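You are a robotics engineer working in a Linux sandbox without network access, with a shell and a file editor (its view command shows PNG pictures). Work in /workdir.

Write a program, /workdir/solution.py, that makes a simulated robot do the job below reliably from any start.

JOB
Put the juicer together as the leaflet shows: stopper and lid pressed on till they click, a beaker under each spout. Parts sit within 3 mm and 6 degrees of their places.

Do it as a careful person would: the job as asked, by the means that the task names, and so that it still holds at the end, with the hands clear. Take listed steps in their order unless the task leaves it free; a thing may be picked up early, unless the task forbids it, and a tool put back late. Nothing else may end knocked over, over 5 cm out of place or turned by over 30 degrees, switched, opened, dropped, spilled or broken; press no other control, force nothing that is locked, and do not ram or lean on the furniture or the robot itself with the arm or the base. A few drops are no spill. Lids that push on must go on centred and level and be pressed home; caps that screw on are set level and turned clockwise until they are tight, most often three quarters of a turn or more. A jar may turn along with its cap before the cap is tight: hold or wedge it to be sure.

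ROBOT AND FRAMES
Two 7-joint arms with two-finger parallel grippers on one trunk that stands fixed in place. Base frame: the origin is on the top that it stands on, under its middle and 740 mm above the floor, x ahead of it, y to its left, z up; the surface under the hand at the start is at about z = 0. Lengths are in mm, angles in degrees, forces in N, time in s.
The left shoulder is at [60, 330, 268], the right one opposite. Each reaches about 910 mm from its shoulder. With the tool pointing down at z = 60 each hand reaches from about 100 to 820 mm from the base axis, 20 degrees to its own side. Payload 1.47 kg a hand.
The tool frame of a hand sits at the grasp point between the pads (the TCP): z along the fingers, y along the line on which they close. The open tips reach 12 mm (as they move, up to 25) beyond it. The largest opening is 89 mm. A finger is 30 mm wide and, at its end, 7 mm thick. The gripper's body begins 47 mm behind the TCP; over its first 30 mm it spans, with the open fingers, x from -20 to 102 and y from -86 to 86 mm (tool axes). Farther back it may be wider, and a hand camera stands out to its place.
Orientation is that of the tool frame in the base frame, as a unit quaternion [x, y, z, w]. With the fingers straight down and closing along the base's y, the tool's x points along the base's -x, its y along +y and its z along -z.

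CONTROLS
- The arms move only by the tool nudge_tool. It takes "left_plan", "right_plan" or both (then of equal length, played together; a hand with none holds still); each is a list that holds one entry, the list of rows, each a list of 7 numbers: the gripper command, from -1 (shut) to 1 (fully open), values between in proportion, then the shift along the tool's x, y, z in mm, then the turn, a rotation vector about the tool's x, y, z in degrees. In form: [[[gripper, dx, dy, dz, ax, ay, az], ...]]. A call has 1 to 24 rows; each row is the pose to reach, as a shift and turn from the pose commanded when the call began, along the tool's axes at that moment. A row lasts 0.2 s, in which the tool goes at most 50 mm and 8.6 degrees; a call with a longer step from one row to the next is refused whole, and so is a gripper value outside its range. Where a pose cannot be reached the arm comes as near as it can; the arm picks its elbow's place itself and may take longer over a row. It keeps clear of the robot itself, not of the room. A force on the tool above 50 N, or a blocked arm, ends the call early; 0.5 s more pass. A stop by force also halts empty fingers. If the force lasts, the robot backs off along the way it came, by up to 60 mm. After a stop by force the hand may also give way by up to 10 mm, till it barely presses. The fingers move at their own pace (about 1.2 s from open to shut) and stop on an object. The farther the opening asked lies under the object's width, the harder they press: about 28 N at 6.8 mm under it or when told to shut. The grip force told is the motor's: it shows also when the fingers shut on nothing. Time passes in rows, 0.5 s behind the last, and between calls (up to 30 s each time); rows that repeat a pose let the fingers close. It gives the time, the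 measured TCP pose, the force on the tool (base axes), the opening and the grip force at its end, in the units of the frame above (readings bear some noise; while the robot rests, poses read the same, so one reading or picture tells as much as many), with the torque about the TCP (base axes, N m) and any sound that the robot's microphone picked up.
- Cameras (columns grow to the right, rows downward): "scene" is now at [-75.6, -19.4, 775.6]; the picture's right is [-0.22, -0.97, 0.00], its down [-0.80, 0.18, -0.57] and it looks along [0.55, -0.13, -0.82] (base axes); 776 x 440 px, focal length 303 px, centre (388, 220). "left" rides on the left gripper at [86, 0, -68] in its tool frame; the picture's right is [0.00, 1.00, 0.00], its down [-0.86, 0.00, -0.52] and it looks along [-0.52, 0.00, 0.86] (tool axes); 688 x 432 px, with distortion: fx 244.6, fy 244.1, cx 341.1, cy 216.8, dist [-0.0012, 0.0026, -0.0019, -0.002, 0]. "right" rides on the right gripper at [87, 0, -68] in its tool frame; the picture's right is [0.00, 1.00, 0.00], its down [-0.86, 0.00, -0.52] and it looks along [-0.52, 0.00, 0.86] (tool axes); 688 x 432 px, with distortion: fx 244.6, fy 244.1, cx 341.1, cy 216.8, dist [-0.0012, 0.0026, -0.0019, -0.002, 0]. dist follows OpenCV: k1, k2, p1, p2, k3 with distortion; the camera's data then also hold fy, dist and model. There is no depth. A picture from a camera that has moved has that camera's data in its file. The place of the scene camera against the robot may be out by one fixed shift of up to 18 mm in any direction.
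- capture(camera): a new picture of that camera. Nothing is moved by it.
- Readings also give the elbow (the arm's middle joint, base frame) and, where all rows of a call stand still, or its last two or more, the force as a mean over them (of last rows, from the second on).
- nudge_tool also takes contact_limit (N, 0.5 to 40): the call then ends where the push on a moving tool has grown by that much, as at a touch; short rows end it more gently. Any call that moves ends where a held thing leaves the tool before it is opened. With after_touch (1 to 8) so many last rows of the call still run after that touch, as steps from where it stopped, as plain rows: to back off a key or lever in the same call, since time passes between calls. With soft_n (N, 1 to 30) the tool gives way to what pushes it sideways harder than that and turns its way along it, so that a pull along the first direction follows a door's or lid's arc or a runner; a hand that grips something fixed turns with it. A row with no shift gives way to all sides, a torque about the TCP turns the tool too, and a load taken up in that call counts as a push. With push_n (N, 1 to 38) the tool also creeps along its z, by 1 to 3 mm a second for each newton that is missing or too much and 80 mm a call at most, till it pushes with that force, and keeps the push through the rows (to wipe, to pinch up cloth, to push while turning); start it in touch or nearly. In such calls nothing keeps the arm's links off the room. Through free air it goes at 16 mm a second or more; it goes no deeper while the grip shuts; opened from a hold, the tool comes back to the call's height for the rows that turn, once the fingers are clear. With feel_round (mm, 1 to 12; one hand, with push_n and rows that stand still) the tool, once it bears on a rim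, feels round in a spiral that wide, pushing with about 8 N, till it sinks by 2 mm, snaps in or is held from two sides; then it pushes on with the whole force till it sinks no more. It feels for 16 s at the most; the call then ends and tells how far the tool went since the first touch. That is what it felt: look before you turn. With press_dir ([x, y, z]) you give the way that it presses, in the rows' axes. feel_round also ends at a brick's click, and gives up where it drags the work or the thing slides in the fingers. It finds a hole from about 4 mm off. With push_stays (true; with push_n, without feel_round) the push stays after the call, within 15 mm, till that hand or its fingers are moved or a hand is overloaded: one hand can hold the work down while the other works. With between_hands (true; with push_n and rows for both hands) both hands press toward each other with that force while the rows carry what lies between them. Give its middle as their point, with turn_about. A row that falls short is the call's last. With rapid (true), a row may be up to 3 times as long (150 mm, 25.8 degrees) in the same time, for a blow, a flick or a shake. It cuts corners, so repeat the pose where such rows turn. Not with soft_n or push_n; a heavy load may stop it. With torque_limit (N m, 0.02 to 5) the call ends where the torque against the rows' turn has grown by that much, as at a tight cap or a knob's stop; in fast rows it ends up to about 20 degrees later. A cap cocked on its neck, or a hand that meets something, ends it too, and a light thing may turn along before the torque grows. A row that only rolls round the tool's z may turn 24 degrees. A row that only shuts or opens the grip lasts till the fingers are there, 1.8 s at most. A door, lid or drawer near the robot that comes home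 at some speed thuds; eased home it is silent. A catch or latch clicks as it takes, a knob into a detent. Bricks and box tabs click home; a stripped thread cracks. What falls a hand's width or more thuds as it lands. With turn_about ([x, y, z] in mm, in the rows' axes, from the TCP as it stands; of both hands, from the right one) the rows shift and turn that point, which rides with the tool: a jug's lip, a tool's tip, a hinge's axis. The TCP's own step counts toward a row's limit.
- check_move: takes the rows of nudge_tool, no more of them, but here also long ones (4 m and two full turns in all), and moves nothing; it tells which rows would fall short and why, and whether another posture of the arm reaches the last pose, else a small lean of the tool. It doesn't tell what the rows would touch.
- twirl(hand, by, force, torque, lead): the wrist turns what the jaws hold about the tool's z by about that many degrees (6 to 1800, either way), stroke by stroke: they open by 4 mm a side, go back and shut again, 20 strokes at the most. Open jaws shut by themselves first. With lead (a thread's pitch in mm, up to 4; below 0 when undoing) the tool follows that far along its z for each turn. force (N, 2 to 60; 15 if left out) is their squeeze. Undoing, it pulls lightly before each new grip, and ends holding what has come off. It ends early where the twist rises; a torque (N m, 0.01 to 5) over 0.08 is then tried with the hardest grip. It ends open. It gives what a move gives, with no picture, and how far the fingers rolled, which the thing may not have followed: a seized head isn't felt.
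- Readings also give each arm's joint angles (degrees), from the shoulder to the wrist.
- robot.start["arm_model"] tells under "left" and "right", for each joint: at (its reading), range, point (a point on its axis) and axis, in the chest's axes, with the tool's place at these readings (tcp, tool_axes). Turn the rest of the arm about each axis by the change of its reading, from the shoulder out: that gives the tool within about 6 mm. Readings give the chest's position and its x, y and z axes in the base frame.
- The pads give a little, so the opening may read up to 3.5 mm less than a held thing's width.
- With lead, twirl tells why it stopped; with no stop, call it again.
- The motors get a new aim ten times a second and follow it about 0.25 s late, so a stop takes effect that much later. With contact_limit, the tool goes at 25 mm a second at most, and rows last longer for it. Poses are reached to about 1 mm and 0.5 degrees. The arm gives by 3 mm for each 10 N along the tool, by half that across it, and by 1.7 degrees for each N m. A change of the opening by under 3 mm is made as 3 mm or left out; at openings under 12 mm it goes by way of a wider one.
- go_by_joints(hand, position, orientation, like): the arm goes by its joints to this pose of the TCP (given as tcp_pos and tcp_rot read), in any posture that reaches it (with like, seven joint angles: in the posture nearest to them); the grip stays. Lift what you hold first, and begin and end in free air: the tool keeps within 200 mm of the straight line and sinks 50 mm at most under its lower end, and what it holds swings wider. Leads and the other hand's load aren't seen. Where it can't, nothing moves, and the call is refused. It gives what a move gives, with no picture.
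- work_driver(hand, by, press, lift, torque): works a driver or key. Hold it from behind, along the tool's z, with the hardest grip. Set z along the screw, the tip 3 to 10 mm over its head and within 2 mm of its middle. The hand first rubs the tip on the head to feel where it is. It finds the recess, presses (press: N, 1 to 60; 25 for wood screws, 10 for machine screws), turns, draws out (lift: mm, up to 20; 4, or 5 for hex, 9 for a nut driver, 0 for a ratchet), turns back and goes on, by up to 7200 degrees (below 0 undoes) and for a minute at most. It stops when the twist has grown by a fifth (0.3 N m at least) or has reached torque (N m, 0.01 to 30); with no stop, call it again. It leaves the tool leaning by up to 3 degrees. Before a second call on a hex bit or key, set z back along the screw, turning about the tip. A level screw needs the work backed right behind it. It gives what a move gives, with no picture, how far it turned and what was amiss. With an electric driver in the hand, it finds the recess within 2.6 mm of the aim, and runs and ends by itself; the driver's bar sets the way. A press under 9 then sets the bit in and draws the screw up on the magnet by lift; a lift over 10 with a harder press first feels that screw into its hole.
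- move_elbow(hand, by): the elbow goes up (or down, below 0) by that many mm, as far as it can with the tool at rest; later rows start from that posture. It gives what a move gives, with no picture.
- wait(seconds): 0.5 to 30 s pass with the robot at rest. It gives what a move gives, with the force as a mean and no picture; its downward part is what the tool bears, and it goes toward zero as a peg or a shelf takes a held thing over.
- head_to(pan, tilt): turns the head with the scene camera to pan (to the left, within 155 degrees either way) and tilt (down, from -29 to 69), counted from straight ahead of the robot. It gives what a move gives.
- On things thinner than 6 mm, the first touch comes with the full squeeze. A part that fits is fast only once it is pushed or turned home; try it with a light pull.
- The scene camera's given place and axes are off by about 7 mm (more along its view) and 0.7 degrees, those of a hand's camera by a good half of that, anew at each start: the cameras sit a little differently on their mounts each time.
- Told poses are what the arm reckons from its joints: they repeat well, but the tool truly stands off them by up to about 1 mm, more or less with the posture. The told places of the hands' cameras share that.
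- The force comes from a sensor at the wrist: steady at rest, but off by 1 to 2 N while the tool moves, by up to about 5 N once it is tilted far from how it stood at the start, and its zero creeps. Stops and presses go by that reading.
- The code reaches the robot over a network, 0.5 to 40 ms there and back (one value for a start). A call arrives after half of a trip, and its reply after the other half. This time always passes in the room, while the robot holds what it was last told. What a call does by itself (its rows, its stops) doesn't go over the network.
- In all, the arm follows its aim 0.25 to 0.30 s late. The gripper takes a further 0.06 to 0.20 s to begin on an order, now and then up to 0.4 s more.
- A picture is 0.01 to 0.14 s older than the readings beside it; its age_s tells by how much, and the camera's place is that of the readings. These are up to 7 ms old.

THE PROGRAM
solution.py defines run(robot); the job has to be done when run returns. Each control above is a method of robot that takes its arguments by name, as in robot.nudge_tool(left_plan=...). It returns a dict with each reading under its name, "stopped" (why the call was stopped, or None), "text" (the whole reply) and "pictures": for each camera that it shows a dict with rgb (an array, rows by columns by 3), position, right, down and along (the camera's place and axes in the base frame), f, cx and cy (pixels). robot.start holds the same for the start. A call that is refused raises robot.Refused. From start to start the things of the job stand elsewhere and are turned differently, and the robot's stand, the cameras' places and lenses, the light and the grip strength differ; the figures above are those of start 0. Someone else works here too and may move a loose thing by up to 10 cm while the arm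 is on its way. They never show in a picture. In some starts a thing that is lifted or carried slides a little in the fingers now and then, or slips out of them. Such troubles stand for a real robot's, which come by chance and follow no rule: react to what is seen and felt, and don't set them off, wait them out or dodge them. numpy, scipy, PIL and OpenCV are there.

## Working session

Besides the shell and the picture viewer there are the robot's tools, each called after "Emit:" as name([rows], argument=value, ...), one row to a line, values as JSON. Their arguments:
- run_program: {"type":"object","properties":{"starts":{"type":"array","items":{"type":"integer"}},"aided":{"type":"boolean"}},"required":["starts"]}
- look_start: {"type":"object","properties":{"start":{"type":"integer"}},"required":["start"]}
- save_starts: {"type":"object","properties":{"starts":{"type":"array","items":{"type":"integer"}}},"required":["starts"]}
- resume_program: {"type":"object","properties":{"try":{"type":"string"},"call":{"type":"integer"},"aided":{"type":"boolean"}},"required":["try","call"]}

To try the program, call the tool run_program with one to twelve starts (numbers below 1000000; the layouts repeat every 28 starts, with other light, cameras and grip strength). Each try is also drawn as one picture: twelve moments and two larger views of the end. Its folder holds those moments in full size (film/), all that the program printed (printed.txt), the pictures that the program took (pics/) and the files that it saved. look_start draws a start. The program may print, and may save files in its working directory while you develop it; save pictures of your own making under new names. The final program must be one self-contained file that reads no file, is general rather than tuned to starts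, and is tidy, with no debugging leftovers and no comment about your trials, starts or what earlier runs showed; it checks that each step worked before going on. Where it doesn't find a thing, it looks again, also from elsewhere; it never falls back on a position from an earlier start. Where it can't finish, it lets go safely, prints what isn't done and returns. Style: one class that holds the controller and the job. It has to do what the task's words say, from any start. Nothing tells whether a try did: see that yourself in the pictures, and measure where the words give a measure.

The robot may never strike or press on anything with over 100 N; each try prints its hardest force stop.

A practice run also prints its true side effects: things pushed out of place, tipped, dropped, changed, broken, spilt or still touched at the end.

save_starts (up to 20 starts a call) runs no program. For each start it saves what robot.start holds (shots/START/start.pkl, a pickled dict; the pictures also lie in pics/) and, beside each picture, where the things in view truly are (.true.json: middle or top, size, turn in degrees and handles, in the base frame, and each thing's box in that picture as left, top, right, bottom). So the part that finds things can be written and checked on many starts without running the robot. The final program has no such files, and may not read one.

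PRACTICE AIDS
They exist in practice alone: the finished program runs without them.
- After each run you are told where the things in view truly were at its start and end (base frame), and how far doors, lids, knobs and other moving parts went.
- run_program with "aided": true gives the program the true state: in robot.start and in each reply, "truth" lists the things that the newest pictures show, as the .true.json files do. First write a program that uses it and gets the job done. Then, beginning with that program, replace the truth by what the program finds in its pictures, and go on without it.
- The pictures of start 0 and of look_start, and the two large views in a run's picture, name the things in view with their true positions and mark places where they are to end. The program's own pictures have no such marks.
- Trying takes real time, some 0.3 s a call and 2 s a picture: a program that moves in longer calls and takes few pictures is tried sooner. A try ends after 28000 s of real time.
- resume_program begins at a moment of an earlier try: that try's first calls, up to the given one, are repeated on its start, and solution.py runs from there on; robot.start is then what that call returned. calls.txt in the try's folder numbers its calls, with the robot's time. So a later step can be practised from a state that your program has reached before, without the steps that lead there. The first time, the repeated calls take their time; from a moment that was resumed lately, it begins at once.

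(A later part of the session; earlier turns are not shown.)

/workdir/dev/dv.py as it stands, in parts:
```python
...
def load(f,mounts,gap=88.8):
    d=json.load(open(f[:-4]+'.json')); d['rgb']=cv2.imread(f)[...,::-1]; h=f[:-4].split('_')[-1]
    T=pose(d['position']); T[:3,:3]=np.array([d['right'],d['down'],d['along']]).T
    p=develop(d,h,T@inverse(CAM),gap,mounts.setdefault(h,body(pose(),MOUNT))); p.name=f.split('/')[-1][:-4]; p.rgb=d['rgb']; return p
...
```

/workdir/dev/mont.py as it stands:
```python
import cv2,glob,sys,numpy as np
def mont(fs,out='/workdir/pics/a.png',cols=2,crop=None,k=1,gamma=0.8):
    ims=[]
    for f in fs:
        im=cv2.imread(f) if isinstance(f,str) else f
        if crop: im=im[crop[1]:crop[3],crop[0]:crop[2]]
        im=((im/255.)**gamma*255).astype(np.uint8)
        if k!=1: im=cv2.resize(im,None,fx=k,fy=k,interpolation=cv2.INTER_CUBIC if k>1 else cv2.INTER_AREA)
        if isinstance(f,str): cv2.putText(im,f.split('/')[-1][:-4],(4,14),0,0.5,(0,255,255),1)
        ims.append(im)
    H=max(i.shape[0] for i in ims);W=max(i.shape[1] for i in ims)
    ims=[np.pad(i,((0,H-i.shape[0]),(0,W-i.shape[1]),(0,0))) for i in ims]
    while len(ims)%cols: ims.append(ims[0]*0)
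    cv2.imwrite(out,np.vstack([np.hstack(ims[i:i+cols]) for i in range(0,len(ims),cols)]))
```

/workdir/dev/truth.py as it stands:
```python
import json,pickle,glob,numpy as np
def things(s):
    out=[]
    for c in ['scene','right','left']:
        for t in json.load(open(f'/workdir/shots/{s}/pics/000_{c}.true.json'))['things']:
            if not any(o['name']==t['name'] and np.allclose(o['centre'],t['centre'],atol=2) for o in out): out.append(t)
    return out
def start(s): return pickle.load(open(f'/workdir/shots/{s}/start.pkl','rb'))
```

Emit:
run_program(starts=[50,28])

```text
start 50: the program ran to its end; ended at 222 s after 117 calls; force stops 0; side effects: none; picture: runs/015_start50/film.png
truly, at the start (base frame, mm): juicer base middle [508.0, -367.0, 99.0], turned -93.0 degrees; wiper cage middle [308.0, -150.0, 36.0], turned -95.0 degrees; strainer middle [456.0, -130.0, 43.0], turned 100.0 degrees; auger middle [201.0, 93.0, 49.0], turned 172.0 degrees; pusher middle [334.0, 80.0, 39.0], turned -48.0 degrees; beaker middle [450.0, 22.0, 50.0], turned -92.0 degrees; beaker middle [348.0, -543.0, 50.0], turned -43.0 degrees; spout stopper middle [497.0, -220.0, 13.0], turned -138.0 degrees; juicer lid middle [599.0, -609.0, 58.0], turned 77.0 degrees; leaflet middle [637.0, -5.0, 133.0], turned -92.0 degrees; empty kale pouch middle [428.0, 170.0, 60.0], turned 0.0 degrees; stopper holder middle [483.0, -490.0, 8.0], turned -90.0 degrees; empty carrot pouch middle [293.0, 170.0, 60.0], turned 0.0 degrees; empty carrot pouch middle [428.0, 255.0, 60.0], turned 0.0 degrees; empty kale pouch middle [293.0, 255.0, 60.0], turned 0.0 degrees
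truly, at the end (base frame, mm): juicer base middle [508.0, -367.0, 99.0], turned -93.0 degrees; juicer bowl middle [510.0, -369.0, 149.0], turned -93.0 degrees; wiper cage middle [308.0, -150.0, 36.0], turned -95.0 degrees; strainer middle [456.0, -130.0, 43.0], turned 100.0 degrees; auger middle [201.0, 93.0, 49.0], turned 172.0 degrees; pusher middle [334.0, 80.0, 39.0], turned -48.0 degrees; beaker middle [450.0, 22.0, 50.0], turned -92.0 degrees; beaker middle [348.0, -543.0, 50.0], turned -43.0 degrees; spout stopper middle [497.0, -220.0, 13.0], turned -138.0 degrees; juicer lid middle [599.0, -609.0, 58.0], turned 77.0 degrees; leaflet middle [637.0, -5.0, 133.0], turned -92.0 degrees; stopper holder middle [444.0, -490.0, 8.0], turned -91.0 degrees; empty kale pouch middle [428.0, 170.0, 60.0], turned 0.0 degrees; empty carrot pouch middle [293.0, 170.0, 60.0], turned 0.0 degrees
stopper: no hand can bring the stopper to its place
stopper: no hand can bring the stopper to its place
stopper: no hand can bring the stopper to its place
stopper: no hand can bring the stopper to its place
stopper: no hand can bring the stopper to its place
stopper: no hand can bring the stopper to its place
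ABORT too many troubles

start 28: the program ran to its end; ended at 167 s after 107 calls; force stops 0; side effects: none; picture: runs/015_start28/film.png
truly, at the start (base frame, mm): juicer base middle [522.0, -141.0, 99.0], turned 73.0 degrees; juicer bowl middle [226.0, -372.0, 31.0], turned 111.0 degrees; wiper cage middle [278.0, 41.0, 36.0], turned 115.0 degrees; strainer middle [456.0, 32.0, 43.0], turned -160.0 degrees; auger middle [265.0, 278.0, 49.0], turned -114.0 degrees; pusher middle [419.0, 176.0, 39.0], turned -171.0 degrees; beaker middle [415.0, 293.0, 50.0], turned -172.0 degrees; beaker middle [246.0, -569.0, 50.0], turned 116.0 degrees; spout stopper middle [370.0, -198.0, 13.0], turned 141.0 degrees; juicer lid middle [487.0, -452.0, 58.0], turned 139.0 degrees; stopper holder middle [483.0, -290.0, 8.0], turned -90.0 degrees; empty carrot pouch middle [293.0, 370.0, 60.0], turned 0.0 degrees; empty kale pouch middle [428.0, 370.0, 60.0], turned 0.0 degrees; leaflet middle [642.0, 200.0, 133.0], turned -90.0 degrees
truly, at the end (base frame, mm): juicer base middle [522.0, -141.0, 99.0], turned 73.0 degrees; juicer bowl middle [520.0, -138.0, 149.0], turned 72.0 degrees; wiper cage middle [278.0, 41.0, 36.0], turned 115.0 degrees; strainer middle [456.0, 32.0, 43.0], turned -160.0 degrees; auger middle [265.0, 278.0, 49.0], turned -114.0 degrees; pusher middle [419.0, 176.0, 39.0], turned -171.0 degrees; beaker middle [415.0, 293.0, 50.0], turned -172.0 degrees; spout stopper middle [553.0, -59.0, 161.0], turned 114.0 degrees; juicer lid middle [487.0, -452.0, 58.0], turned 139.0 degrees; leaflet middle [642.0, 200.0, 133.0], turned -90.0 degrees; stopper holder middle [483.0, -290.0, 8.0], turned -90.0 degrees; blue bridge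 middle [240.0, 695.0, 5.0], turned -90.0 degrees; filling stand middle [357.0, 695.0, 71.0], turned -90.0 degrees
ABORT stop
```

```bash
cd /workdir; cut -c1-190 runs/015_start50/dbg.txt | head -64; echo; cut -c1-190 runs/015_start28/dbg.txt | head -40; python3 - <<'E'
import pickle,sys; sys.path.insert(0,'dev')
from dv import *
ims=[]
for r in ('015_start50','015_start28'):
    H=pickle.load(open(f'runs/{r}/map1.pkl','rb'))[0]
    ims.append(cv2.resize(cv2.applyColorMap((H/280*255).astype(np.uint8),cv2.COLORMAP_JET)[::-1,::-1][:, 20:190],None,fx=6,fy=6,interpolation=cv2.INTER_NEAREST))
mont(ims,cols=1,gamma=1)
E
```

```text
[30] recognise holder 0.87@[ 482.9 -489.6    8. ]t0 0.23@[ 555.  -179.5    8. ]t0 0.14@[ 579.5 -193.3    8. ]t0
[30] survey wall 745 {'right': array([ 1.9,  2.3, -3.7,  0.2,  0.3, -0.1]), 'left': array([ 1.7,  4.7,  4.3, -0.4,  0.3, -0. ])}
[30]      base 0.84@[ 503.5 -366.6   99. ]t0 -93.4 next []
[30]      strainer 0.84@[ 455.9 -129.9   42.5]t0 -0.0 next []
[30]      stopper 0.82@[ 496.1 -219.2   13. ]t0 -0.0 next [0.16, 0.16]
[30]      beaker 0.78@[ 347.4 -543.2   50. ]t0 -0.0 next [0.22, 0.17, 0.24, 0.18]
[30]      beaker 0.77@[448.8  22.6  50. ]t0 0.0 next [0.22, 0.17, 0.24, 0.18]
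[30]      pusher 0.73@[333.1  79.6  39. ]t0 0.0 next [0.24, 0.24, 0.24]
[30]      auger 0.72@[200.2  92.4  49. ]t0 0.0 next [0.28, 0.24, 0.33]
[30]      lid 0.65@[ 605.  -610.3   57.5]t0 76.5 next [0.24, 0.17]
[30]      bowl 0.64@[ 200.5 -522.8   31. ]t0 95.4 next [0.22, 0.2, 0.08]
[30]      cage 0.58@[ 307.3 -150.    35.5]t0 85.5 next [0.24, 0.07, 0.08]
[30] built in strainer 3 3
[30] built in stopper 213 209
[30] built in beaker 2 2
[30] built in beaker 2 2
[30] built in lid 2 2
[30] built in cage 0 0
[37] track base r [37] fit 0.67 w 484 [-0.1  1.3  0.   0.  -0.  -0. ]
[38] track holder r [38] fit 0.87 w 377 [ 0.1 -0.1 -0.   0.  -0.  -0.3]
[44] built in strainer 1 1
[44] built in stopper 211 207
[44] built in beaker 0 0
[44] built in beaker 0 0
[44] built in lid 0 0
[44] built in cage 0 0
[44] plan bowl taking [  0.  311.3] setting [  0.  311.6]
[44]   -> right 0.0 lean 0 True
[48] track bowl r [48] fit 0.71 w 1654 [-0.1 -0.6  0.  -0.  -0.  -0.6]
[51] track bowl r [51] fit 0.64 w 1650 [ 0.5 -0.3  0.   0.  -0.  -0.1]
[59] held bowl gap 5.7 steady 0.48 [ 0.   0.5  0.3 -0.7  0.1 -0.2]
[59] held bowl gap 5.7 SLID 0.65 [ 1.4  0.5 -0.  -2.1 -0.1  0.6]
[59] carry bowl 0.4 turn 0 [ 0.  0. 38.] [ 0.  0. 38.]
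[63] held bowl gap 5.7 steady 0.65 [-0.7 -0.2 -0.3 -0.1 -0.6 -0.8]
[63] held bowl gap 5.7 slid 0.66 [ 0.6 -0.6 -0.1 -0.   0.1 -0.1]
[63] track base r [63] fit 0.79 w 1172 [ 0.6 -2.8 -0.   0.   0.   0.1]
[67] set bowl aside (0, 0) short [ 0.3 -0.7  0.1] [0.6, -1.0, -1.8]
[72] track base r [72] fit 0.79 w 1103 [ 0.   0.6  0.   0.   0.  -0. ]
[72] track bowl r [72] fit 0.81 w 1519 [ 0.2 -0.1 -0.8 -0.1 -0.7 -0.1]
[72] sits bowl 1 [ 0.2 -0.7 -0.8] tilt 0.7 turn -0.1
[72] == done bowl clock 141.6 real 199 cpu 38
[72]    base [ 502.5 -367. ] -93.37
[72] plan stopper taking [207.  309.3] setting [  3.  311.9]
[72]   -> right 210.1 lean -15 True
[72] TROUBLE no hand can bring the stopper to its place
[81] recognise stopper 0.84@[ 496.7 -219.7   13. ]t0
[81] plan stopper taking [207.  309.2] setting [  3.  311.9]
[81]   -> right 210.1 lean -15 True
[81] TROUBLE no hand can bring the stopper to its place
[90] recognise stopper 0.85@[ 496.4 -219.6   13. ]t0
[90] plan stopper taking [207.  309.3] setting [  3.  311.9]
[90]   -> right 210.1 lean -15 True
[90] TROUBLE no hand can bring the stopper to its place
[99] recognise stopper 0.84@[ 496.1 -219.8   13. ]t0
[99] plan stopper taking [207.1 309.3] setting [  3.  311.9]
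[99]   -> right 210.1 lean -15 True
[99] TROUBLE no hand can bring the stopper to its place
[108] recognise stopper 0.84@[ 496.1 -219.7   13. ]t0
[108] plan stopper taking [207.  309.3] setting [  3.  311.9]
[108]   -> right 210.1 lean -15 True
[108] TROUBLE no hand can bring the stopper to its place
[117] recognise stopper 0.84@[ 496.1 -219.7   13. ]t0
[117] plan stopper taking [207.  309.3] setting [  3.  311.9]
[117]   -> right 210.1 lean -15 True

[18] LANDED left [ 0.1 -0.7  0.1  0.2 -0.   0. ] [-34.5  -2.5  17.3  89.7   0.5  92.6  12.8] [-13.6  -2.3  -3.   89.5  -0.1  92.8  13.3]
[30] recognise holder 0.26@[571.9  23.1   8. ]t0 0.13@[667.9  27.6   8. ]t0 0.28@[ 472.9 -289.4    8. ]t0
[30] survey wall 745 {'right': array([ 0.4,  0.6,  3.5, -0.1,  0. ,  0.2]), 'left': array([-2.6,  1.1,  1.1,  0.3, -0.1, -0.3])}
[30]      base 0.82@[ 527.9 -141.7   99. ]t0 73.2 next []
[30]      strainer 0.89@[457.2  32.9  42.5]t0 -0.0 next []
[30]      pusher 0.75@[420.1 175.9  39. ]t0 -0.0 next [0.22, 0.2, 0.23]
[30]      beaker 0.74@[416.9 292.7  50. ]t0 0.0 next [0.16, 0.36, 0.16, 0.31]
[30]      auger 0.73@[266.5 278.1  49. ]t0 -0.0 next [0.28, 0.22, 0.22]
[30]      beaker 0.69@[ 246.7 -568.6   50. ]t0 0.0 next [0.16, 0.36, 0.16, 0.31]
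[30]      stopper 0.69@[ 370.9 -197.7   13. ]t0 -0.0 next [0.14, 0.19, 0.16]
[30]      bowl 0.68@[ 235.7 -371.1   31. ]t0 111.1 next [0.26, 0.12, 0.2]
[30]      lid 0.67@[ 491.9 -447.9   57.5]t0 138.5 next [0.24, 0.21, 0.26]
[30]      cage 0.57@[279.2  42.   35.5]t0 114.9 next [0.06, 0.07, 0.07]
[30] built in strainer 2 2
[30] built in pusher 2 2
[30] built in beaker 3 3
[30] built in stopper 4 4
[30] built in lid 2 2
[30] built in cage 0 0
[30] plan bowl taking [2.7 0.6] setting [0. 0.]
[30]   -> right 3.1 lean -15 True
[37] track bowl r [37] fit 0.71 w 1566 [ 0.3  1.4 -0.  -0.   0.   0.7]
[40] track bowl r [40] fit 0.70 w 1454 [ 0.2  0.2 -0.  -0.  -0.   0.1]
[48] held bowl gap 6.0 steady 0.65 [ 0.1  0.7  0.5 -1.  -0.1 -0.4]
[48] held bowl gap 6.0 slid 0.65 [-0.1  0.8  0.5 -1.2 -0.  -0.6]
[48] carry bowl 0.6 turn 0 [-0.  0. 38.] [-0.  0. 38.]
[51] held bowl gap 6.0 steady 0.72 [ 0.3 -0.2 -0.3 -0.3  0.   0. ]
[51] held bowl gap 6.0 slid 0.70 [-2.5  0.  -0.4 -0.3  0.  -2.9]
[51] track base r [51] fit 0.87 w 1241 [-0.2  0.9  0.  -0.   0.  -0. ]
[55] set bowl aside (0, 0) short [-0.3  0.5  0.5] [-1.0, -0.9, -1.4]
[60] track base r [60] fit 0.81 w 1195 [ 0.4 -0.   0.  -0.   0.  -0.1]
[60] track bowl r [60] fit 0.75 w 1513 [ 0.7 -0.2  0.1 -0.1 -0.1  0.1]
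[60] sits bowl 1 [ 0.3 -0.2  0.1] tilt 0.1 turn 0.2
[60] == done bowl clock 119.2 real 180 cpu 38
[60]    base [ 527.1 -141.3] 73.08
[60] plan stopper taking [2.3 6.9] setting [3.  3.7]
[60]   -> right 6.6 lean 0 True
[64] track stopper r [64] fit 0.87 w 136 [-1.3 -0.3 -0.   0.  -0.   0. ]
[67] track stopper r [67] fit 0.84 w 200 [-0.2 -0.2 -0.   0.  -0.  -0. ]
[75] held stopper gap 20.7 steady 0.49 [ 0.2 -0.   0.1  0.  -0.1 -0. ]
```

View /workdir/pics/a.png

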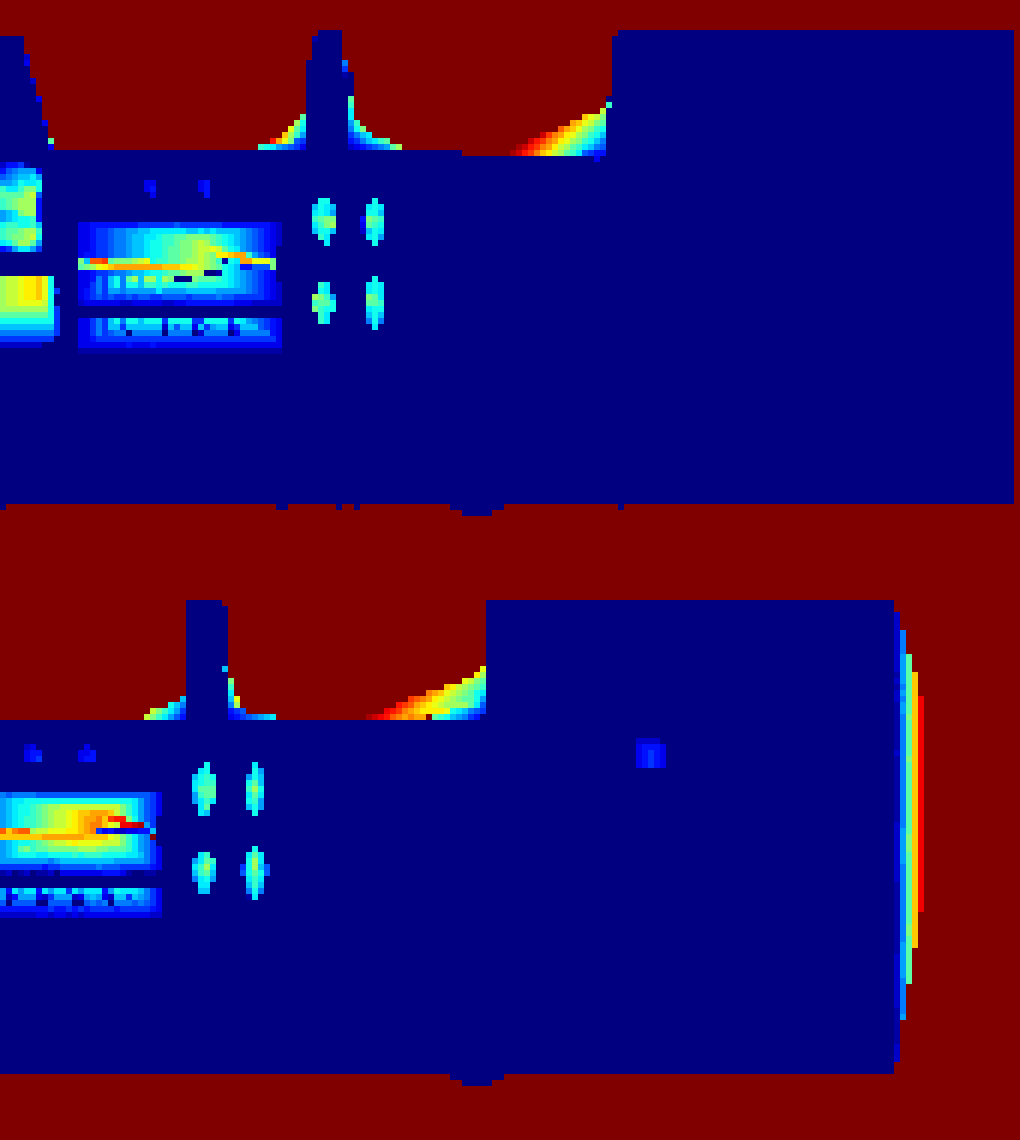

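```bash
cd /workdir; ls; wc -l src/*.py dev/*.py; cat src/a_geom.py
```

```text
dev
pics
runs
shots
solution.py
src
start0
    81 src/a_geom.py
   342 src/b_model.py
   465 src/c_vis.py
   874 src/d_job.py
     6 dev/build.py
    49 dev/dbg.py
    42 dev/dv.py
     5 dev/ed.py
    19 dev/exp_push.py
    22 dev/exp_self.py
    29 dev/kin0.py
    80 dev/lib0.py
    12 dev/m1.py
    15 dev/m2.py
    17 dev/m3.py
     9 dev/m4.py
    14 dev/mont.py
    15 dev/t1.py
     6 dev/t10.py
    27 dev/t11.py
    39 dev/t12.py
    33 dev/t13.py
    58 dev/t2.py
    21 dev/t3.py
    15 dev/t4.py
    24 dev/t5.py
    18 dev/t6.py
    14 dev/t7.py
    44 dev/t8.py
    35 dev/t9.py
     8 dev/truth.py
    75 dev/vis0.py
  2513 total
"""Puts the juicer together as its leaflet shows.

The hand cameras find the parts by their colours and outlines. Every part is looked at again before it is
taken, in the hand, and in its seat. Grasps are chosen by reach and by the room round the hand.
Lengths are in mm, angles in degrees, and poses are 4 x 4 matrices in the base frame.
"""
from functools import lru_cache
from itertools import islice, product
from types import SimpleNamespace as Record

import cv2
import numpy as np
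from scipy import linalg, ndimage
from scipy.spatial.transform import Rotation


# ---------------------------------------------------------------- poses

def pose(position=(0, 0, 0), turn=(0, 0, 0)):
    """Pose(s) from a position and a rotation vector."""
    position, turn = np.broadcast_arrays(np.asarray(position, float), np.asarray(turn, float))
    result = np.zeros(position.shape[:-1] + (4, 4))
    result[..., :3, :3] = Rotation.from_rotvec(turn.reshape(-1, 3), degrees=True).as_matrix().reshape(
        turn.shape + (3,))
    result[..., :3, 3] = position
    result[..., 3, 3] = 1
    return result


def upright(x=0, y=0, z=0, yaw=0):
    x, y, z, yaw = np.broadcast_arrays(x, y, z, yaw)
    return pose(np.stack([x, y, z], -1), np.stack([0 * yaw, 0 * yaw, yaw], -1))


def raised(frame, height):
    return upright(z=height) @ frame


def inverse(frame):
    return np.linalg.inv(frame)


def twist(frame):
    """Position and rotation vector of a pose, as six numbers."""
    return np.r_[frame[:3, 3], Rotation.from_matrix(frame[:3, :3]).as_rotvec(degrees=True)]


def carry(frame, points):
    """Points given in a frame (or in each of several), seen from outside."""
    return points @ np.swapaxes(frame[..., :3, :3], -1, -2) + frame[..., None, :3, 3]


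def level_axes(frame, point):
    """The base's axes at a point, seen from a frame."""
    return inverse(frame) @ pose(point)


def yaw_of(frame):
    return np.degrees(np.arctan2(frame[..., 1, 0], frame[..., 0, 0]))


def tilt_of(frame):
    return np.degrees(np.arccos(np.clip(frame[2, 2], -1, 1)))


def wrap(angle, period=360):
    return (angle + period / 2) % period - period / 2


def norm(vectors):
    return np.linalg.norm(vectors, axis=-1)


def circle(radius, z, x=0, y=0, count=36):
    angle = np.linspace(0, 2 * np.pi, count, endpoint=False)
    return np.c_[x + radius * np.cos(angle), y + radius * np.sin(angle), np.full(count, z)]


def corners(box):
    return np.array([[x, y, z] for x in box[0:2] for y in box[2:4] for z in box[4:6]], float)
```

```bash
cd /workdir; cat src/b_model.py
```

```text
# ---------------------------------------------------------------- the parts

def shape(lathes, boxes=(), spots=(), lines=()):
    """A part as turned profiles (x, y, [(radius, height), ...]), boxes and coloured spots."""
    walls = [(x, y, *a, *b) for x, y, profile in lathes for a, b in zip(profile, profile[1:])]
    rings = [(x, y, *point) for x, y, profile in lathes for point in dict.fromkeys(profile) if point[0]]
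    lines = list(lines) + [(c[i], c[i | bit]) for c in map(corners, boxes)
                           for i in range(8) for bit in (1, 2, 4) if not i & bit]
    return Record(walls=walls, rings=rings, lines=lines, boxes=list(boxes), spots=list(spots))


def streak(start, end, count):
    return np.linspace(start, end, count)


# A part's frame stands under its axis. The tower of the base, the key of the bowl and the tab of the lid
# lie along +y, the juice spout along +x and the wipers of the cage along x.
SHAPES = {
    'base': shape([(0, 0, [(73, 0), (74, 82), (65.5, 118), (65.5, 126), (61.5, 126), (58.6, 118), (0, 118)]),
                   (0, 0, [(6.6, 118), (6.6, 148), (0, 148)])],
                  [(-17, 17, 66, 87.7, 118, 198), (-15, 15, 74, 86, 20, 118)],
                  [('red', circle(35, 119, count=16)), ('dark', streak((-12, 83, 199), (12, 83, 199), 8))]),
    'bowl': shape([(0, 0, [(8.3, 4), (54.4, 4), (56.4, 62), (59.5, 62), (57.8, 0)]),
                   (87, 0, [(10.5, 27), (10.5, 40.2), (7.8, 40.2), (7.8, 27)])],
                  [(-4.5, 4.5, 59.4, 75.3, 8, 54.7), (-105, -59.4, -15, 15, 9, 31)],
                  [('dark', streak((-70, 0, 32), (-100, 0, 32), 6)), ('dark', streak((0, 65, 55), (0, 71, 55), 3)),
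                   ('dark', streak((66, 0, 28), (102, 0, 28), 6)), ('glass', circle(30, 5, count=12))]),
    'stopper': shape([(0, 0, [(0, 0), (6, 0), (6.5, 10), (10.9, 10), (10.8, 25.5), (0, 25.5)])],
                     spots=[('orange', circle(6, 26, count=8)), ('orange', circle(11.2, 18, count=8))]),
    'cage': shape([(0, 0, [(53.4, 55), (53.6, 71), (50.3, 71), (49.3, 55)]),
                   (0, 0, [(51.5, 0), (53, 8.7), (46.9, 8.7), (46.7, 0)])],
                  spots=[('white', circle(52, 71.1, count=24))]
                  + [('orange', streak((x, 0, 14), (x, 0, 50), 12)) for x in (-50, 50)],
                  lines=[carry(upright(yaw=yaw), np.array([(50, y, 12), (50, y, 52)]))
                         for yaw in range(0, 360, 60) for y in (-3.5, 3.5)]),
    'strainer': shape([(0, 0, [(31.2, 0), (47.6, 65.8), (47.7, 85), (43.8, 85), (44, 65.8), (29.3, 0)])],
                      spots=[('brown', circle(45.7, 85.1))]),
    'auger': shape([(0, 0, [(23.4, 0), (36, 52), (8.9, 72), (9, 96.5), (0, 98)])],
                   spots=[('dark', circle(24, 62, count=16))]),
    'lid': shape([(0, 0, [(64.5, 0), (60.1, 52.6), (0, 52.6)]),
                  (0, -28, [(23.1, 52.6), (23.2, 115), (20.7, 115)])],
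                 [(-4.5, 4.5, 64, 75.6, 4, 22)],
                 [('red', streak((0, 67, 22.1), (0, 73, 22.1), 4)), ('glass', circle(45, 53, count=12))]),
    'pusher': shape([(0, 0, [(18.1, 0), (19.4, 60), (24.8, 60), (24.5, 77.3), (0, 77.3)])],
                    spots=[('dark', circle(r, z, count=12)) for r, z in ((20, 78), (25, 68), (19.5, 25))]),
    'beaker': shape([(0, 0, [(25.6, 0), (28.6, 100), (25.8, 100), (23, 4), (0, 4)])],
                    spots=[('white', circle(27.2, 100.1))]),
    'holder': shape([], [(-22.5, 22.5, -22.5, 22.5, 0, 16)], [('white', circle(16, 16.1, count=12))]),
}

# The outline of the wide open fingers in the tool's frame, by which a hand camera is set true.
SHAPES['fingers'] = shape([], lines=[np.multiply(line, (1, side, 1)) for side in (-1, 1) for line in (
    [(-14.5, 44.5, 8), (-14.5, 44.5, -23)], [(-12, 44.5, 10.2), (12, 44.5, 10.2)], [(15, 52, 10), (15, 52, -3)],
    [(15, 52.8, -7), (15, 52.8, -26)], [(-15, 48, -28.4), (-15, 51, -28.4)])])

# The circle by which a part is first spotted: its height and radius, and a colour and the radius it shows at.
MARKS = {
    'base': (126, 65, 'red', 35), 'bowl': (4, 54.4, 'glass', 30), 'stopper': (25.5, 10.8, 'orange', 6),
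    'cage': (71, 52, 'white', 52), 'strainer': (85, 45.7, 'brown', 45.7), 'auger': (52, 36, 'dark', 24),
    'lid': (52.6, 60, 'glass', 45), 'pusher': (77.3, 24.5, 'dark', 16), 'beaker': (100, 27.2, 'white', 27.2),
    'holder': (16, 24, 'white', 16),
}

# What a hand has to keep clear of: tubes (x, y, inner and outer radius, z from, to) and boxes.
SOLIDS = {
    'base': ([(0, 0, 0, 74, 0, 92), (0, 0, 0, 71, 92, 108), (0, 0, 0, 67, 108, 126), (0, 0, 0, 7, 126, 148)],
             [(-17, 17, 66, 88, 20, 198), (-20, 20, -79, -70, 25, 60)]),
    'bowl': ([(0, 0, 55.5, 59.5, 0, 62), (0, 0, 0, 58, 0, 4), (87, 0, 0, 10.5, 27, 40)],
             [(-4.5, 4.5, 59, 75.5, 8, 55), (-105, -59, -15, 15, 9, 31), (59, 107, -9.5, 9.5, 8.5, 27.5)]),
    'stopper': ([(0, 0, 0, 11, 0, 26)], []),
    'cage': ([(0, 0, 49.5, 53.6, 0, 71)], []),
    'strainer': ([(0, 0, 43.8, 47.7, 50, 85), (0, 0, 0, 43, 0, 50)], []),
    'auger': ([(0, 0, 0, 9, 70, 98), (0, 0, 0, 24, 60, 70), (0, 0, 0, 37, 0, 60)], []),
    'lid': ([(0, -28, 0, 23.2, 52, 115), (0, 0, 0, 63, 0, 52.6)], [(-4.5, 4.5, 60, 76, 0, 22)]),
    'pusher': ([(0, 0, 0, 25, 60, 78), (0, 0, 0, 19.5, 0, 60)], []),
    'beaker': ([(0, 0, 25.6, 28.6, 0, 100)], []),
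    'holder': ([], [(-22.5, 22.5, -22.5, 22.5, 0, 16)]),
    'column': ([(0, 0, 0, 64, 0, 20), (0, 0, 0, 50, 20, 210)], []),
    'post': ([(0, 0, 0, 47, 0, 105), (0, 0, 0, 26, 105, 800)], []),
}

# How a part is taken: the middle of the grip, how deep the tips go, the radii of pinches at a rim (0 is a grip
# across), the width between the pads, the openings to come and to leave with, and the leans allowed.
GRIPS = {
    'bowl': Record(at=(0, 0, 52), depth=20, radii=(-56.7, 56.7), width=5.5, come=24, leave=17, leans=(0, -15, 15)),
    'stopper': Record(at=(0, 0, 19), depth=13, radii=(0,), width=21.5, come=40, leave=31, leans=(0, -15, 15, -30, 30)),
    'cage': Record(at=(0, 0, 66), depth=10, radii=(-50.7, 50.7), width=6, come=22, leave=16, leans=(0, -10, 10)),
    'strainer': Record(at=(0, 0, 79.5), depth=11, radii=(-44.4, 44.4), width=6, come=22, leave=16, leans=(0, -8, 8)),
    'auger': Record(at=(0, 0, 88), depth=19, radii=(0,), width=18, come=38, leave=30, leans=(0, -15, 15, -30, 30)),
    'lid': Record(at=(0, -28, 100), depth=30, radii=(0,), width=47, come=68, leave=60, leans=(0, -15, 15, -30, 30)),
    'pusher': Record(at=(0, 0, 69.5), depth=16, radii=(0,), width=49, come=68, leave=62,
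                     leans=(0, -15, 15, -30, 30, -45, 45)),
    'beaker': Record(at=(0, 0, 89), depth=22, radii=(0,), width=56, come=74, leave=68,
                     leans=(0, -15, 15, -30, 30, -45, 45, -60, 60)),
}

STEEP_LEANS = (-90, -75, -60, -45, -30, 30, 45, 60, 75, 90)     # for a part that has fallen over

# How a part that has fallen over can lie: two points (radius, height) of its outline that touch the table.
LYING = {
    'stopper': [((10.9, 10), (10.8, 25.5)), ((10.8, 25.5), (0, 25.5))],
    'cage': [((53, 9), (53.6, 71))],
    'strainer': [((31.2, 0), (47.6, 65.8))],
    'auger': [((23.4, 0), (37, 50)), ((37, 50), (9, 96))],
    'pusher': [((18.1, 0), (24.8, 60)), ((24.5, 77.3), (0, 77.3))],
    'beaker': [((25.6, 0), (28.6, 100))],
}

# How a beaker is pushed with the corners of both finger tips: the opening, where they touch, and the leans.
PUSH = Record(opening=28, behind=26.2, height=50, leans=np.array([-50, -40, -30, -20, -10, 10, 25, 40, 55, 70]))
SHOVE = 42                                      # how far the stopper's holder may be pushed out of the way

# The leaflet's steps: the part, what it sits on and where, and from how high above that it goes down.
STEPS = (
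    ('bowl', 'base', (0, 0, 118), 97), ('stopper', 'bowl', (87, 0, 30), 45), ('cage', 'bowl', (0, 0, 5), 80),
    ('strainer', 'bowl', (0, 0, 5.3), 92), ('auger', 'base', (0, 0, 123), 105), ('lid', 'bowl', (0, 0, 57.5), 63),
    ('pusher', 'lid', (0, -28, 54.5), 78), ('beaker', 'base', (112.7, 0, 0), 90),
    ('beaker', 'base', (-112.7, 0, 0), 90),
)
MIDDLE = (340, 0)                               # where both hands reach well
PICK_RISE = 90                                  # from how high a hand comes down on a part
TRIES = ((0, 0), (0, 0), (1.5, 0), (-1.5, 0), (0, 1.5), (0, -1.5))      # shifts to try if a part does not go in
SHOWS = 0.42                                    # the fit from which a part counts as seen
SURVEY = ((450, 90, -90), (450, 380, -90), (450, 690, -90), (330, 720, 90), (330, 400, 90), (330, 60, 90))
SNAP_TRAVEL = {'stopper': 2, 'lid': 3}          # how far above home a part may rest before it clicks

# The map of the table: its cells, and the height taken for what cannot be seen past.
GROUND = np.s_[-150:800:10, -1250:1000:10]
CLUTTER_TOP = 280

# After what turn about its axis a part looks the same again; the others are round.
PERIOD = {'base': 360, 'bowl': 360, 'lid': 360, 'cage': 180, 'holder': 90}

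# Limits of log brightness, log red over green and log blue over green, all against the table's.
COLOURS = {
    'table': ((-0.9, 0.35), (-0.05, 0.045), (-0.07, 0.04)),
    'white': ((-0.45, 1), (0.025, 0.2), (0.035, 0.2)),
    'glass': ((-0.9, -0.25), (-0.03, 0.11), (0.055, 0.22)),
    'dark': ((-4, -0.75), (-0.04, 0.3), (-0.06, 0.3)),
    'red': ((-4, -0.6), (0.42, 3), (-0.2, 0.3)),
    'orange': ((-1.4, 0.1), (0.36, 1.2), (-3, -0.22)),
    'brown': ((-1.4, -0.35), (0.13, 0.42), (-0.55, -0.06)),
}

# How far off a pose may be: three shifts and three turns.
JITTER = (0.4, 0.4, 0.4, 0.06, 0.06, 0.06)      # a told camera pose, from picture to picture
MOUNT = (5, 5, 5, 0.4, 0.4, 0.4)                # a camera on its mount
FINGERS = (0.2, 0.2, 0.4, 0.1, 0.1, 0.1)        # the open fingers in the tool's frame
STANDING = (10, 10, 0.01, 0.01, 0.01, 10)       # a part on the table
KNOWN = (1, 1, 0.01, 0.01, 0.01, 0.5)           # a part that was measured before
BUILT = (1, 1, 0.01, 0.01, 0.01, 0.12)          # the juicer, measured many times
RIDING = (0.6, 0.6, 0.01, 0.01, 0.01, 0.6)      # one of its parts against the others
SEATED = (2, 2, 2, 1.5, 1.5, 3)                 # a part that was just let go
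GRIPPED = (0.8, 0.5, 0.8, 0.7, 0.8, 1)          # a part in the fingers, about the middle of the grip
SLID = (4, 0.6, 4, 1.5, 5, 4)                   # the same after it has slid
SWUNG = (6, 0.6, 6, 2, 25, 8)                   # and after it has swung round
MOVED = (45, 45, 0.01, 0.01, 0.01, 15)          # the juicer after someone has moved it
ASKEW = (8, 8, 10, 10, 10, 10)                  # a part that fell onto its seat

HANDS = {'right': -1, 'left': 1}                # and the side that each is on
OTHER = {'right': 'left', 'left': 'right'}
HEADINGS = np.arange(0, 360, 15)
WIDE = 89                                       # the largest opening
CAMERA = np.array([[86, 0, -68]])               # in the tool's frame
WRIST = 247                                     # behind the TCP
JOINT_MARGINS = np.array([5, 5, 5, 4, 20, 6, 22])
LINK_RADII = np.array([56] * 2 + [54] * 3 + [68] + [52] * 2 + [44] * 3 + [52] + [50, 45, 42])
UNFIT = 100                                     # the cost of what cannot be done

# How a part is pressed home with the finger tips: the opening, the height of its top and the hand's headings.
PRESSES = {'stopper': (0, 25.5, HEADINGS), 'lid': (54, 52.6, np.array([-100, -90, -80, 80, 90, 100]))}


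@lru_cache(maxsize=None)
def part_points(kind):
    """Points round the outside of a part."""
    tubes, boxes = SOLIDS[kind]
    return np.vstack([circle(outer, z, x, y, 16) for x, y, _, outer, z0, z1 in tubes for z in np.linspace(z0, z1, 3)]
                     + [corners(box) for box in boxes])


def middle(kind, frame):
    """The point half way up a part's axis."""
    return frame[..., :3, 3] + frame[..., :3, 2] * part_points(kind)[:, 2].max() / 2


def on_table(kind, frame):
    return middle(kind, frame)[2] < 100


def lying_poses(kind):
    """The poses in which a part can lie on the table with its middle over the origin."""
    for (r0, z0), (r1, z1) in LYING.get(kind, ()):
        frame = pose(turn=(0, np.degrees(np.arctan2(z1 - z0, r1 - r0)), 0))
        yield upright(-middle(kind, frame)[0], 0, -frame[2, :3] @ (r0, 0, z0)) @ frame


def distance(points, kind, frame, far=100):
    """Distance of points from a part, up to a limit; below zero inside."""
    tubes, boxes = SOLIDS[kind]
    local = (points - frame[:3, 3]) @ frame[:3, :3]
    near = ((local > part_points(kind).min(0) - far) & (local < part_points(kind).max(0) + far)).all(-1)
    x, y, z = local[near].T.astype(np.float32)
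    gaps = [[np.maximum(np.hypot(x - cx, y - cy) - outer, inner - np.hypot(x - cx, y - cy) if inner else -99),
             np.maximum(z0 - z, z - z1)] for cx, cy, inner, outer, z0, z1 in tubes]
    gaps += [[np.maximum(low - v, v - high) for v, low, high in zip((x, y, z), box[::2], box[1::2])] for box in boxes]
    result = np.full(near.shape, float(far))
    result[near] = np.min([np.sqrt(sum(np.maximum(g, 0) ** 2 for g in gap)) + np.minimum(np.max(gap, 0), 0)
                           for gap in gaps], 0)
    return result


# ---------------------------------------------------------------- the hand

def tip_reach(gap):
    """How far the finger tips stand beyond the TCP."""
    return 55 * np.sqrt(1 - ((gap / 2 - 9) / 55) ** 2) - 30


def finger_boxes(gap, tip=None):
    half, tip = gap / 2, tip or tip_reach(gap)
    right = [(half, half + 8, tip - 17, tip), (half, half + 10, tip - 40, tip - 17),
             (half, half + 26, tip - 62, tip - 40), (half, half + 44, tip - 85, tip - 62)]
    return [(-15, 15, *sorted((side * a, side * b)), z0, z1) for a, b, z0, z1 in right for side in (-1, 1)]


def box_points(box, spacing):
    """Points all over a box's faces."""
    axes = [np.linspace(low, high, int(np.ceil((high - low) / spacing)) + 1) for low, high in zip(box[::2], box[1::2])]
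    points = np.stack(np.meshgrid(*axes), -1).reshape(-1, 3)
    return points[((points == box[::2]) | (points == box[1::2])).any(1)]


def hand_points(gap, tip=None, spacing=15):
    """Points all over the fingers, the gripper's body, the camera and its bracket, in the tool's frame."""
    housing = [(-22, 22, -54, 54, -75, -46), (-38, 38, -50, 50, -150, -75), (-60, -38, -19, 19, -118, -75),
               (76, 112, -23, 23, -100, -60), (38, 100, -20, 20, -150, -100)]
    return np.vstack([box_points(box, spacing) for box in finger_boxes(gap, tip)]
                     + [box_points(box, 1.3 * spacing) for box in housing])


def tool_pose(position, heading, lean=0):
    """The tool pointing down with its camera looking along a heading; a lean above zero lifts the camera."""
    lean = np.multiply.outer(lean, (0, 1, 0))
    return pose(position) @ upright(yaw=heading) @ pose(turn=lean) @ pose(turn=(0, 180, 0))


def grasps(part):
    """A part's grasps, by lean and radius and then by heading: the tool and the grip's middle in the part's frame."""
    grip = GRIPS[part.kind]
    leans = sorted({*grip.leans, *(STEEP_LEANS if tilt_of(part.pose) > 20 else ())})
    lean, radius, heading = (table.ravel() for table in np.meshgrid(leans, grip.radii, HEADINGS, indexing='ij'))
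    pinches = pose(grip.at) @ upright(yaw=heading) @ upright(y=radius)
    tools = pinches @ tool_pose((0, 0, 0), 0, lean) @ upright(z=grip.depth / 2 - tip_reach(grip.width))
    return Record(tools=tools, pinches=pinches, leans=lean)


def ways_out(tools, pinches, depth, rise):
    """Ways from grips to where the hand hovers, each as six shifts of which the fourth is clear of the place.

    They begin along the part's axis, back along the tool, and to either side.
    """
    lift = np.array([0, 0, 6.0])
    clear = lift + np.stack([pinches[:, :3, 2] * (depth + 12), tools[:, :3, 2] * -45,
                             pinches[:, :3, 0] * 55, pinches[:, :3, 0] * -55])
    hover = np.maximum(clear + lift, [-np.inf, -np.inf, rise])
    return np.stack([0 * clear, 0 * clear + lift, (lift + clear) / 2, clear, (clear + hover) / 2, hover], 2)


def push_poses(place, heading):
    """Tool poses, by lean, that touch a beaker at a place so as to push it along a heading."""
    side = np.sign(PUSH.leans)
    return (upright(*place[:2], 0, heading) @ upright(-PUSH.behind, 0, PUSH.height)
            @ tool_pose((0, 0, 0), 90 + 90 * side, PUSH.leans) @ upright(-12 * side, 0, 3 - tip_reach(PUSH.opening)))


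# ---------------------------------------------------------------- the arms

def read_arm(start, hand):
    model = start['arm_model'][hand]
    chest = pose(start['chest position'])
    chest[:3, :3] = np.transpose(start['chest axes'])
    tool = pose(model['tcp'])
    tool[:3, :3] = Rotation.from_matrix(np.transpose(model['tool_axes'])).as_matrix()
    axes = np.array(model['axis']) @ chest[:3, :3].T
    arm = Record(at=np.array(model['at']), limits=np.array(model['range']), tool=chest @ tool,
                 points=carry(chest, np.array(model['point'])), axes=axes / norm(axes)[:, None])
    arm.foot = upright(*arm.points[0, :2])
    arm.parking = tool_pose((250, HANDS[hand] * 740, 420), HANDS[hand] * 150)
    arm.waiting = link_spheres(arm, solve(arm, arm.parking[None])[0])[0]
    return arm


def forward(arm, joints):
    """For rows of joint angles: the tool's pose, and a point and the axis of each joint."""
    frame, points, axes = np.tile(np.eye(4), (len(joints), 1, 1)), [], []
    for point, axis, angle in zip(arm.points, arm.axes, (joints - arm.at).T):
        points.append(carry(frame, point[None])[:, 0])
        axes.append(frame[:, :3, :3] @ axis)
        frame = frame @ pose(point, angle[:, None] * axis) @ pose(-point)
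    return frame @ arm.tool, np.stack(points, 1), np.stack(axes, 1)


def solve(arm, targets):
    """Joint angles that reach tool poses with the elbow straight up, and by how much they miss."""
    wrist = targets[:, :3, 3] - WRIST * targets[:, :3, 2] - arm.points[0]
    bearing = np.degrees(np.arctan2(wrist[:, 1], wrist[:, 0]))
    heading = np.degrees(np.arctan2(targets[:, 1, 1], targets[:, 0, 1])) - 90
    joints = np.tile([0, 0, 0, 100, 0, 80, 0.], (len(targets), 1))
    sense = np.sign(arm.axes[0, 2])
    joints[:, 0], joints[:, 6] = sense * bearing, wrap(sense * (bearing - heading) + 180)
    free = [0, 1, 3, 4, 5, 6]
    for _ in range(16):
        tool, points, axes = forward(arm, joints)
        turn = Rotation.from_matrix(targets[:, :3, :3] @ np.swapaxes(tool[:, :3, :3], 1, 2)).as_rotvec()
        error = np.c_[targets[:, :3, 3] - tool[:, :3, 3], 200 * turn]
        effect = np.concatenate([np.cross(axes, tool[:, None, :3, 3] - points), 200 * axes], 2)[:, free]
        step = np.degrees(np.linalg.solve(effect @ np.swapaxes(effect, 1, 2) + 100 * np.eye(6),
                                          effect @ error[..., None])[..., 0])
        joints[:, free] += step / np.maximum(1, abs(step).max(1) / 25)[:, None]
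    joints[:, 6] = wrap(joints[:, 6])
    return joints, norm(error)


def strain(arm, joints, miss):
    """A cost for postures that are stretched, out of reach or near a joint's end."""
    room = np.minimum(joints - arm.limits[:, 0], arm.limits[:, 1] - joints) - JOINT_MARGINS
    stretch = np.maximum(1 - joints[:, 3] / 70, 0)
    return UNFIT * ((miss > 1) | (room < 0).any(1)) + 3 * (np.maximum(1 - room / 15, 0) ** 2).sum(1) + 6 * stretch


def link_spheres(arm, joints):
    """Centres of the spheres, of LINK_RADII, that stand for an arm from shoulder to flange."""
    tool, points, axes = forward(arm, joints)
    shoulder, upper, elbow, wrist = points[:, 1], points[:, 2], points[:, 3], points[:, 4]
    centres = [shoulder + side * axes[:, 1] for side in (-40, 40)]
    centres += [shoulder + share * (upper - shoulder) for share in (0.3, 0.55, 0.8)] + [elbow]
    centres += [wrist - back * axes[:, 4] for back in (300, 240, 180, 120, 60, 0)]
    centres += [tool[:, :3, 3] - back * tool[:, :3, 2] for back in (WRIST, 205, 165)]
    return np.stack(centres, 1)
```

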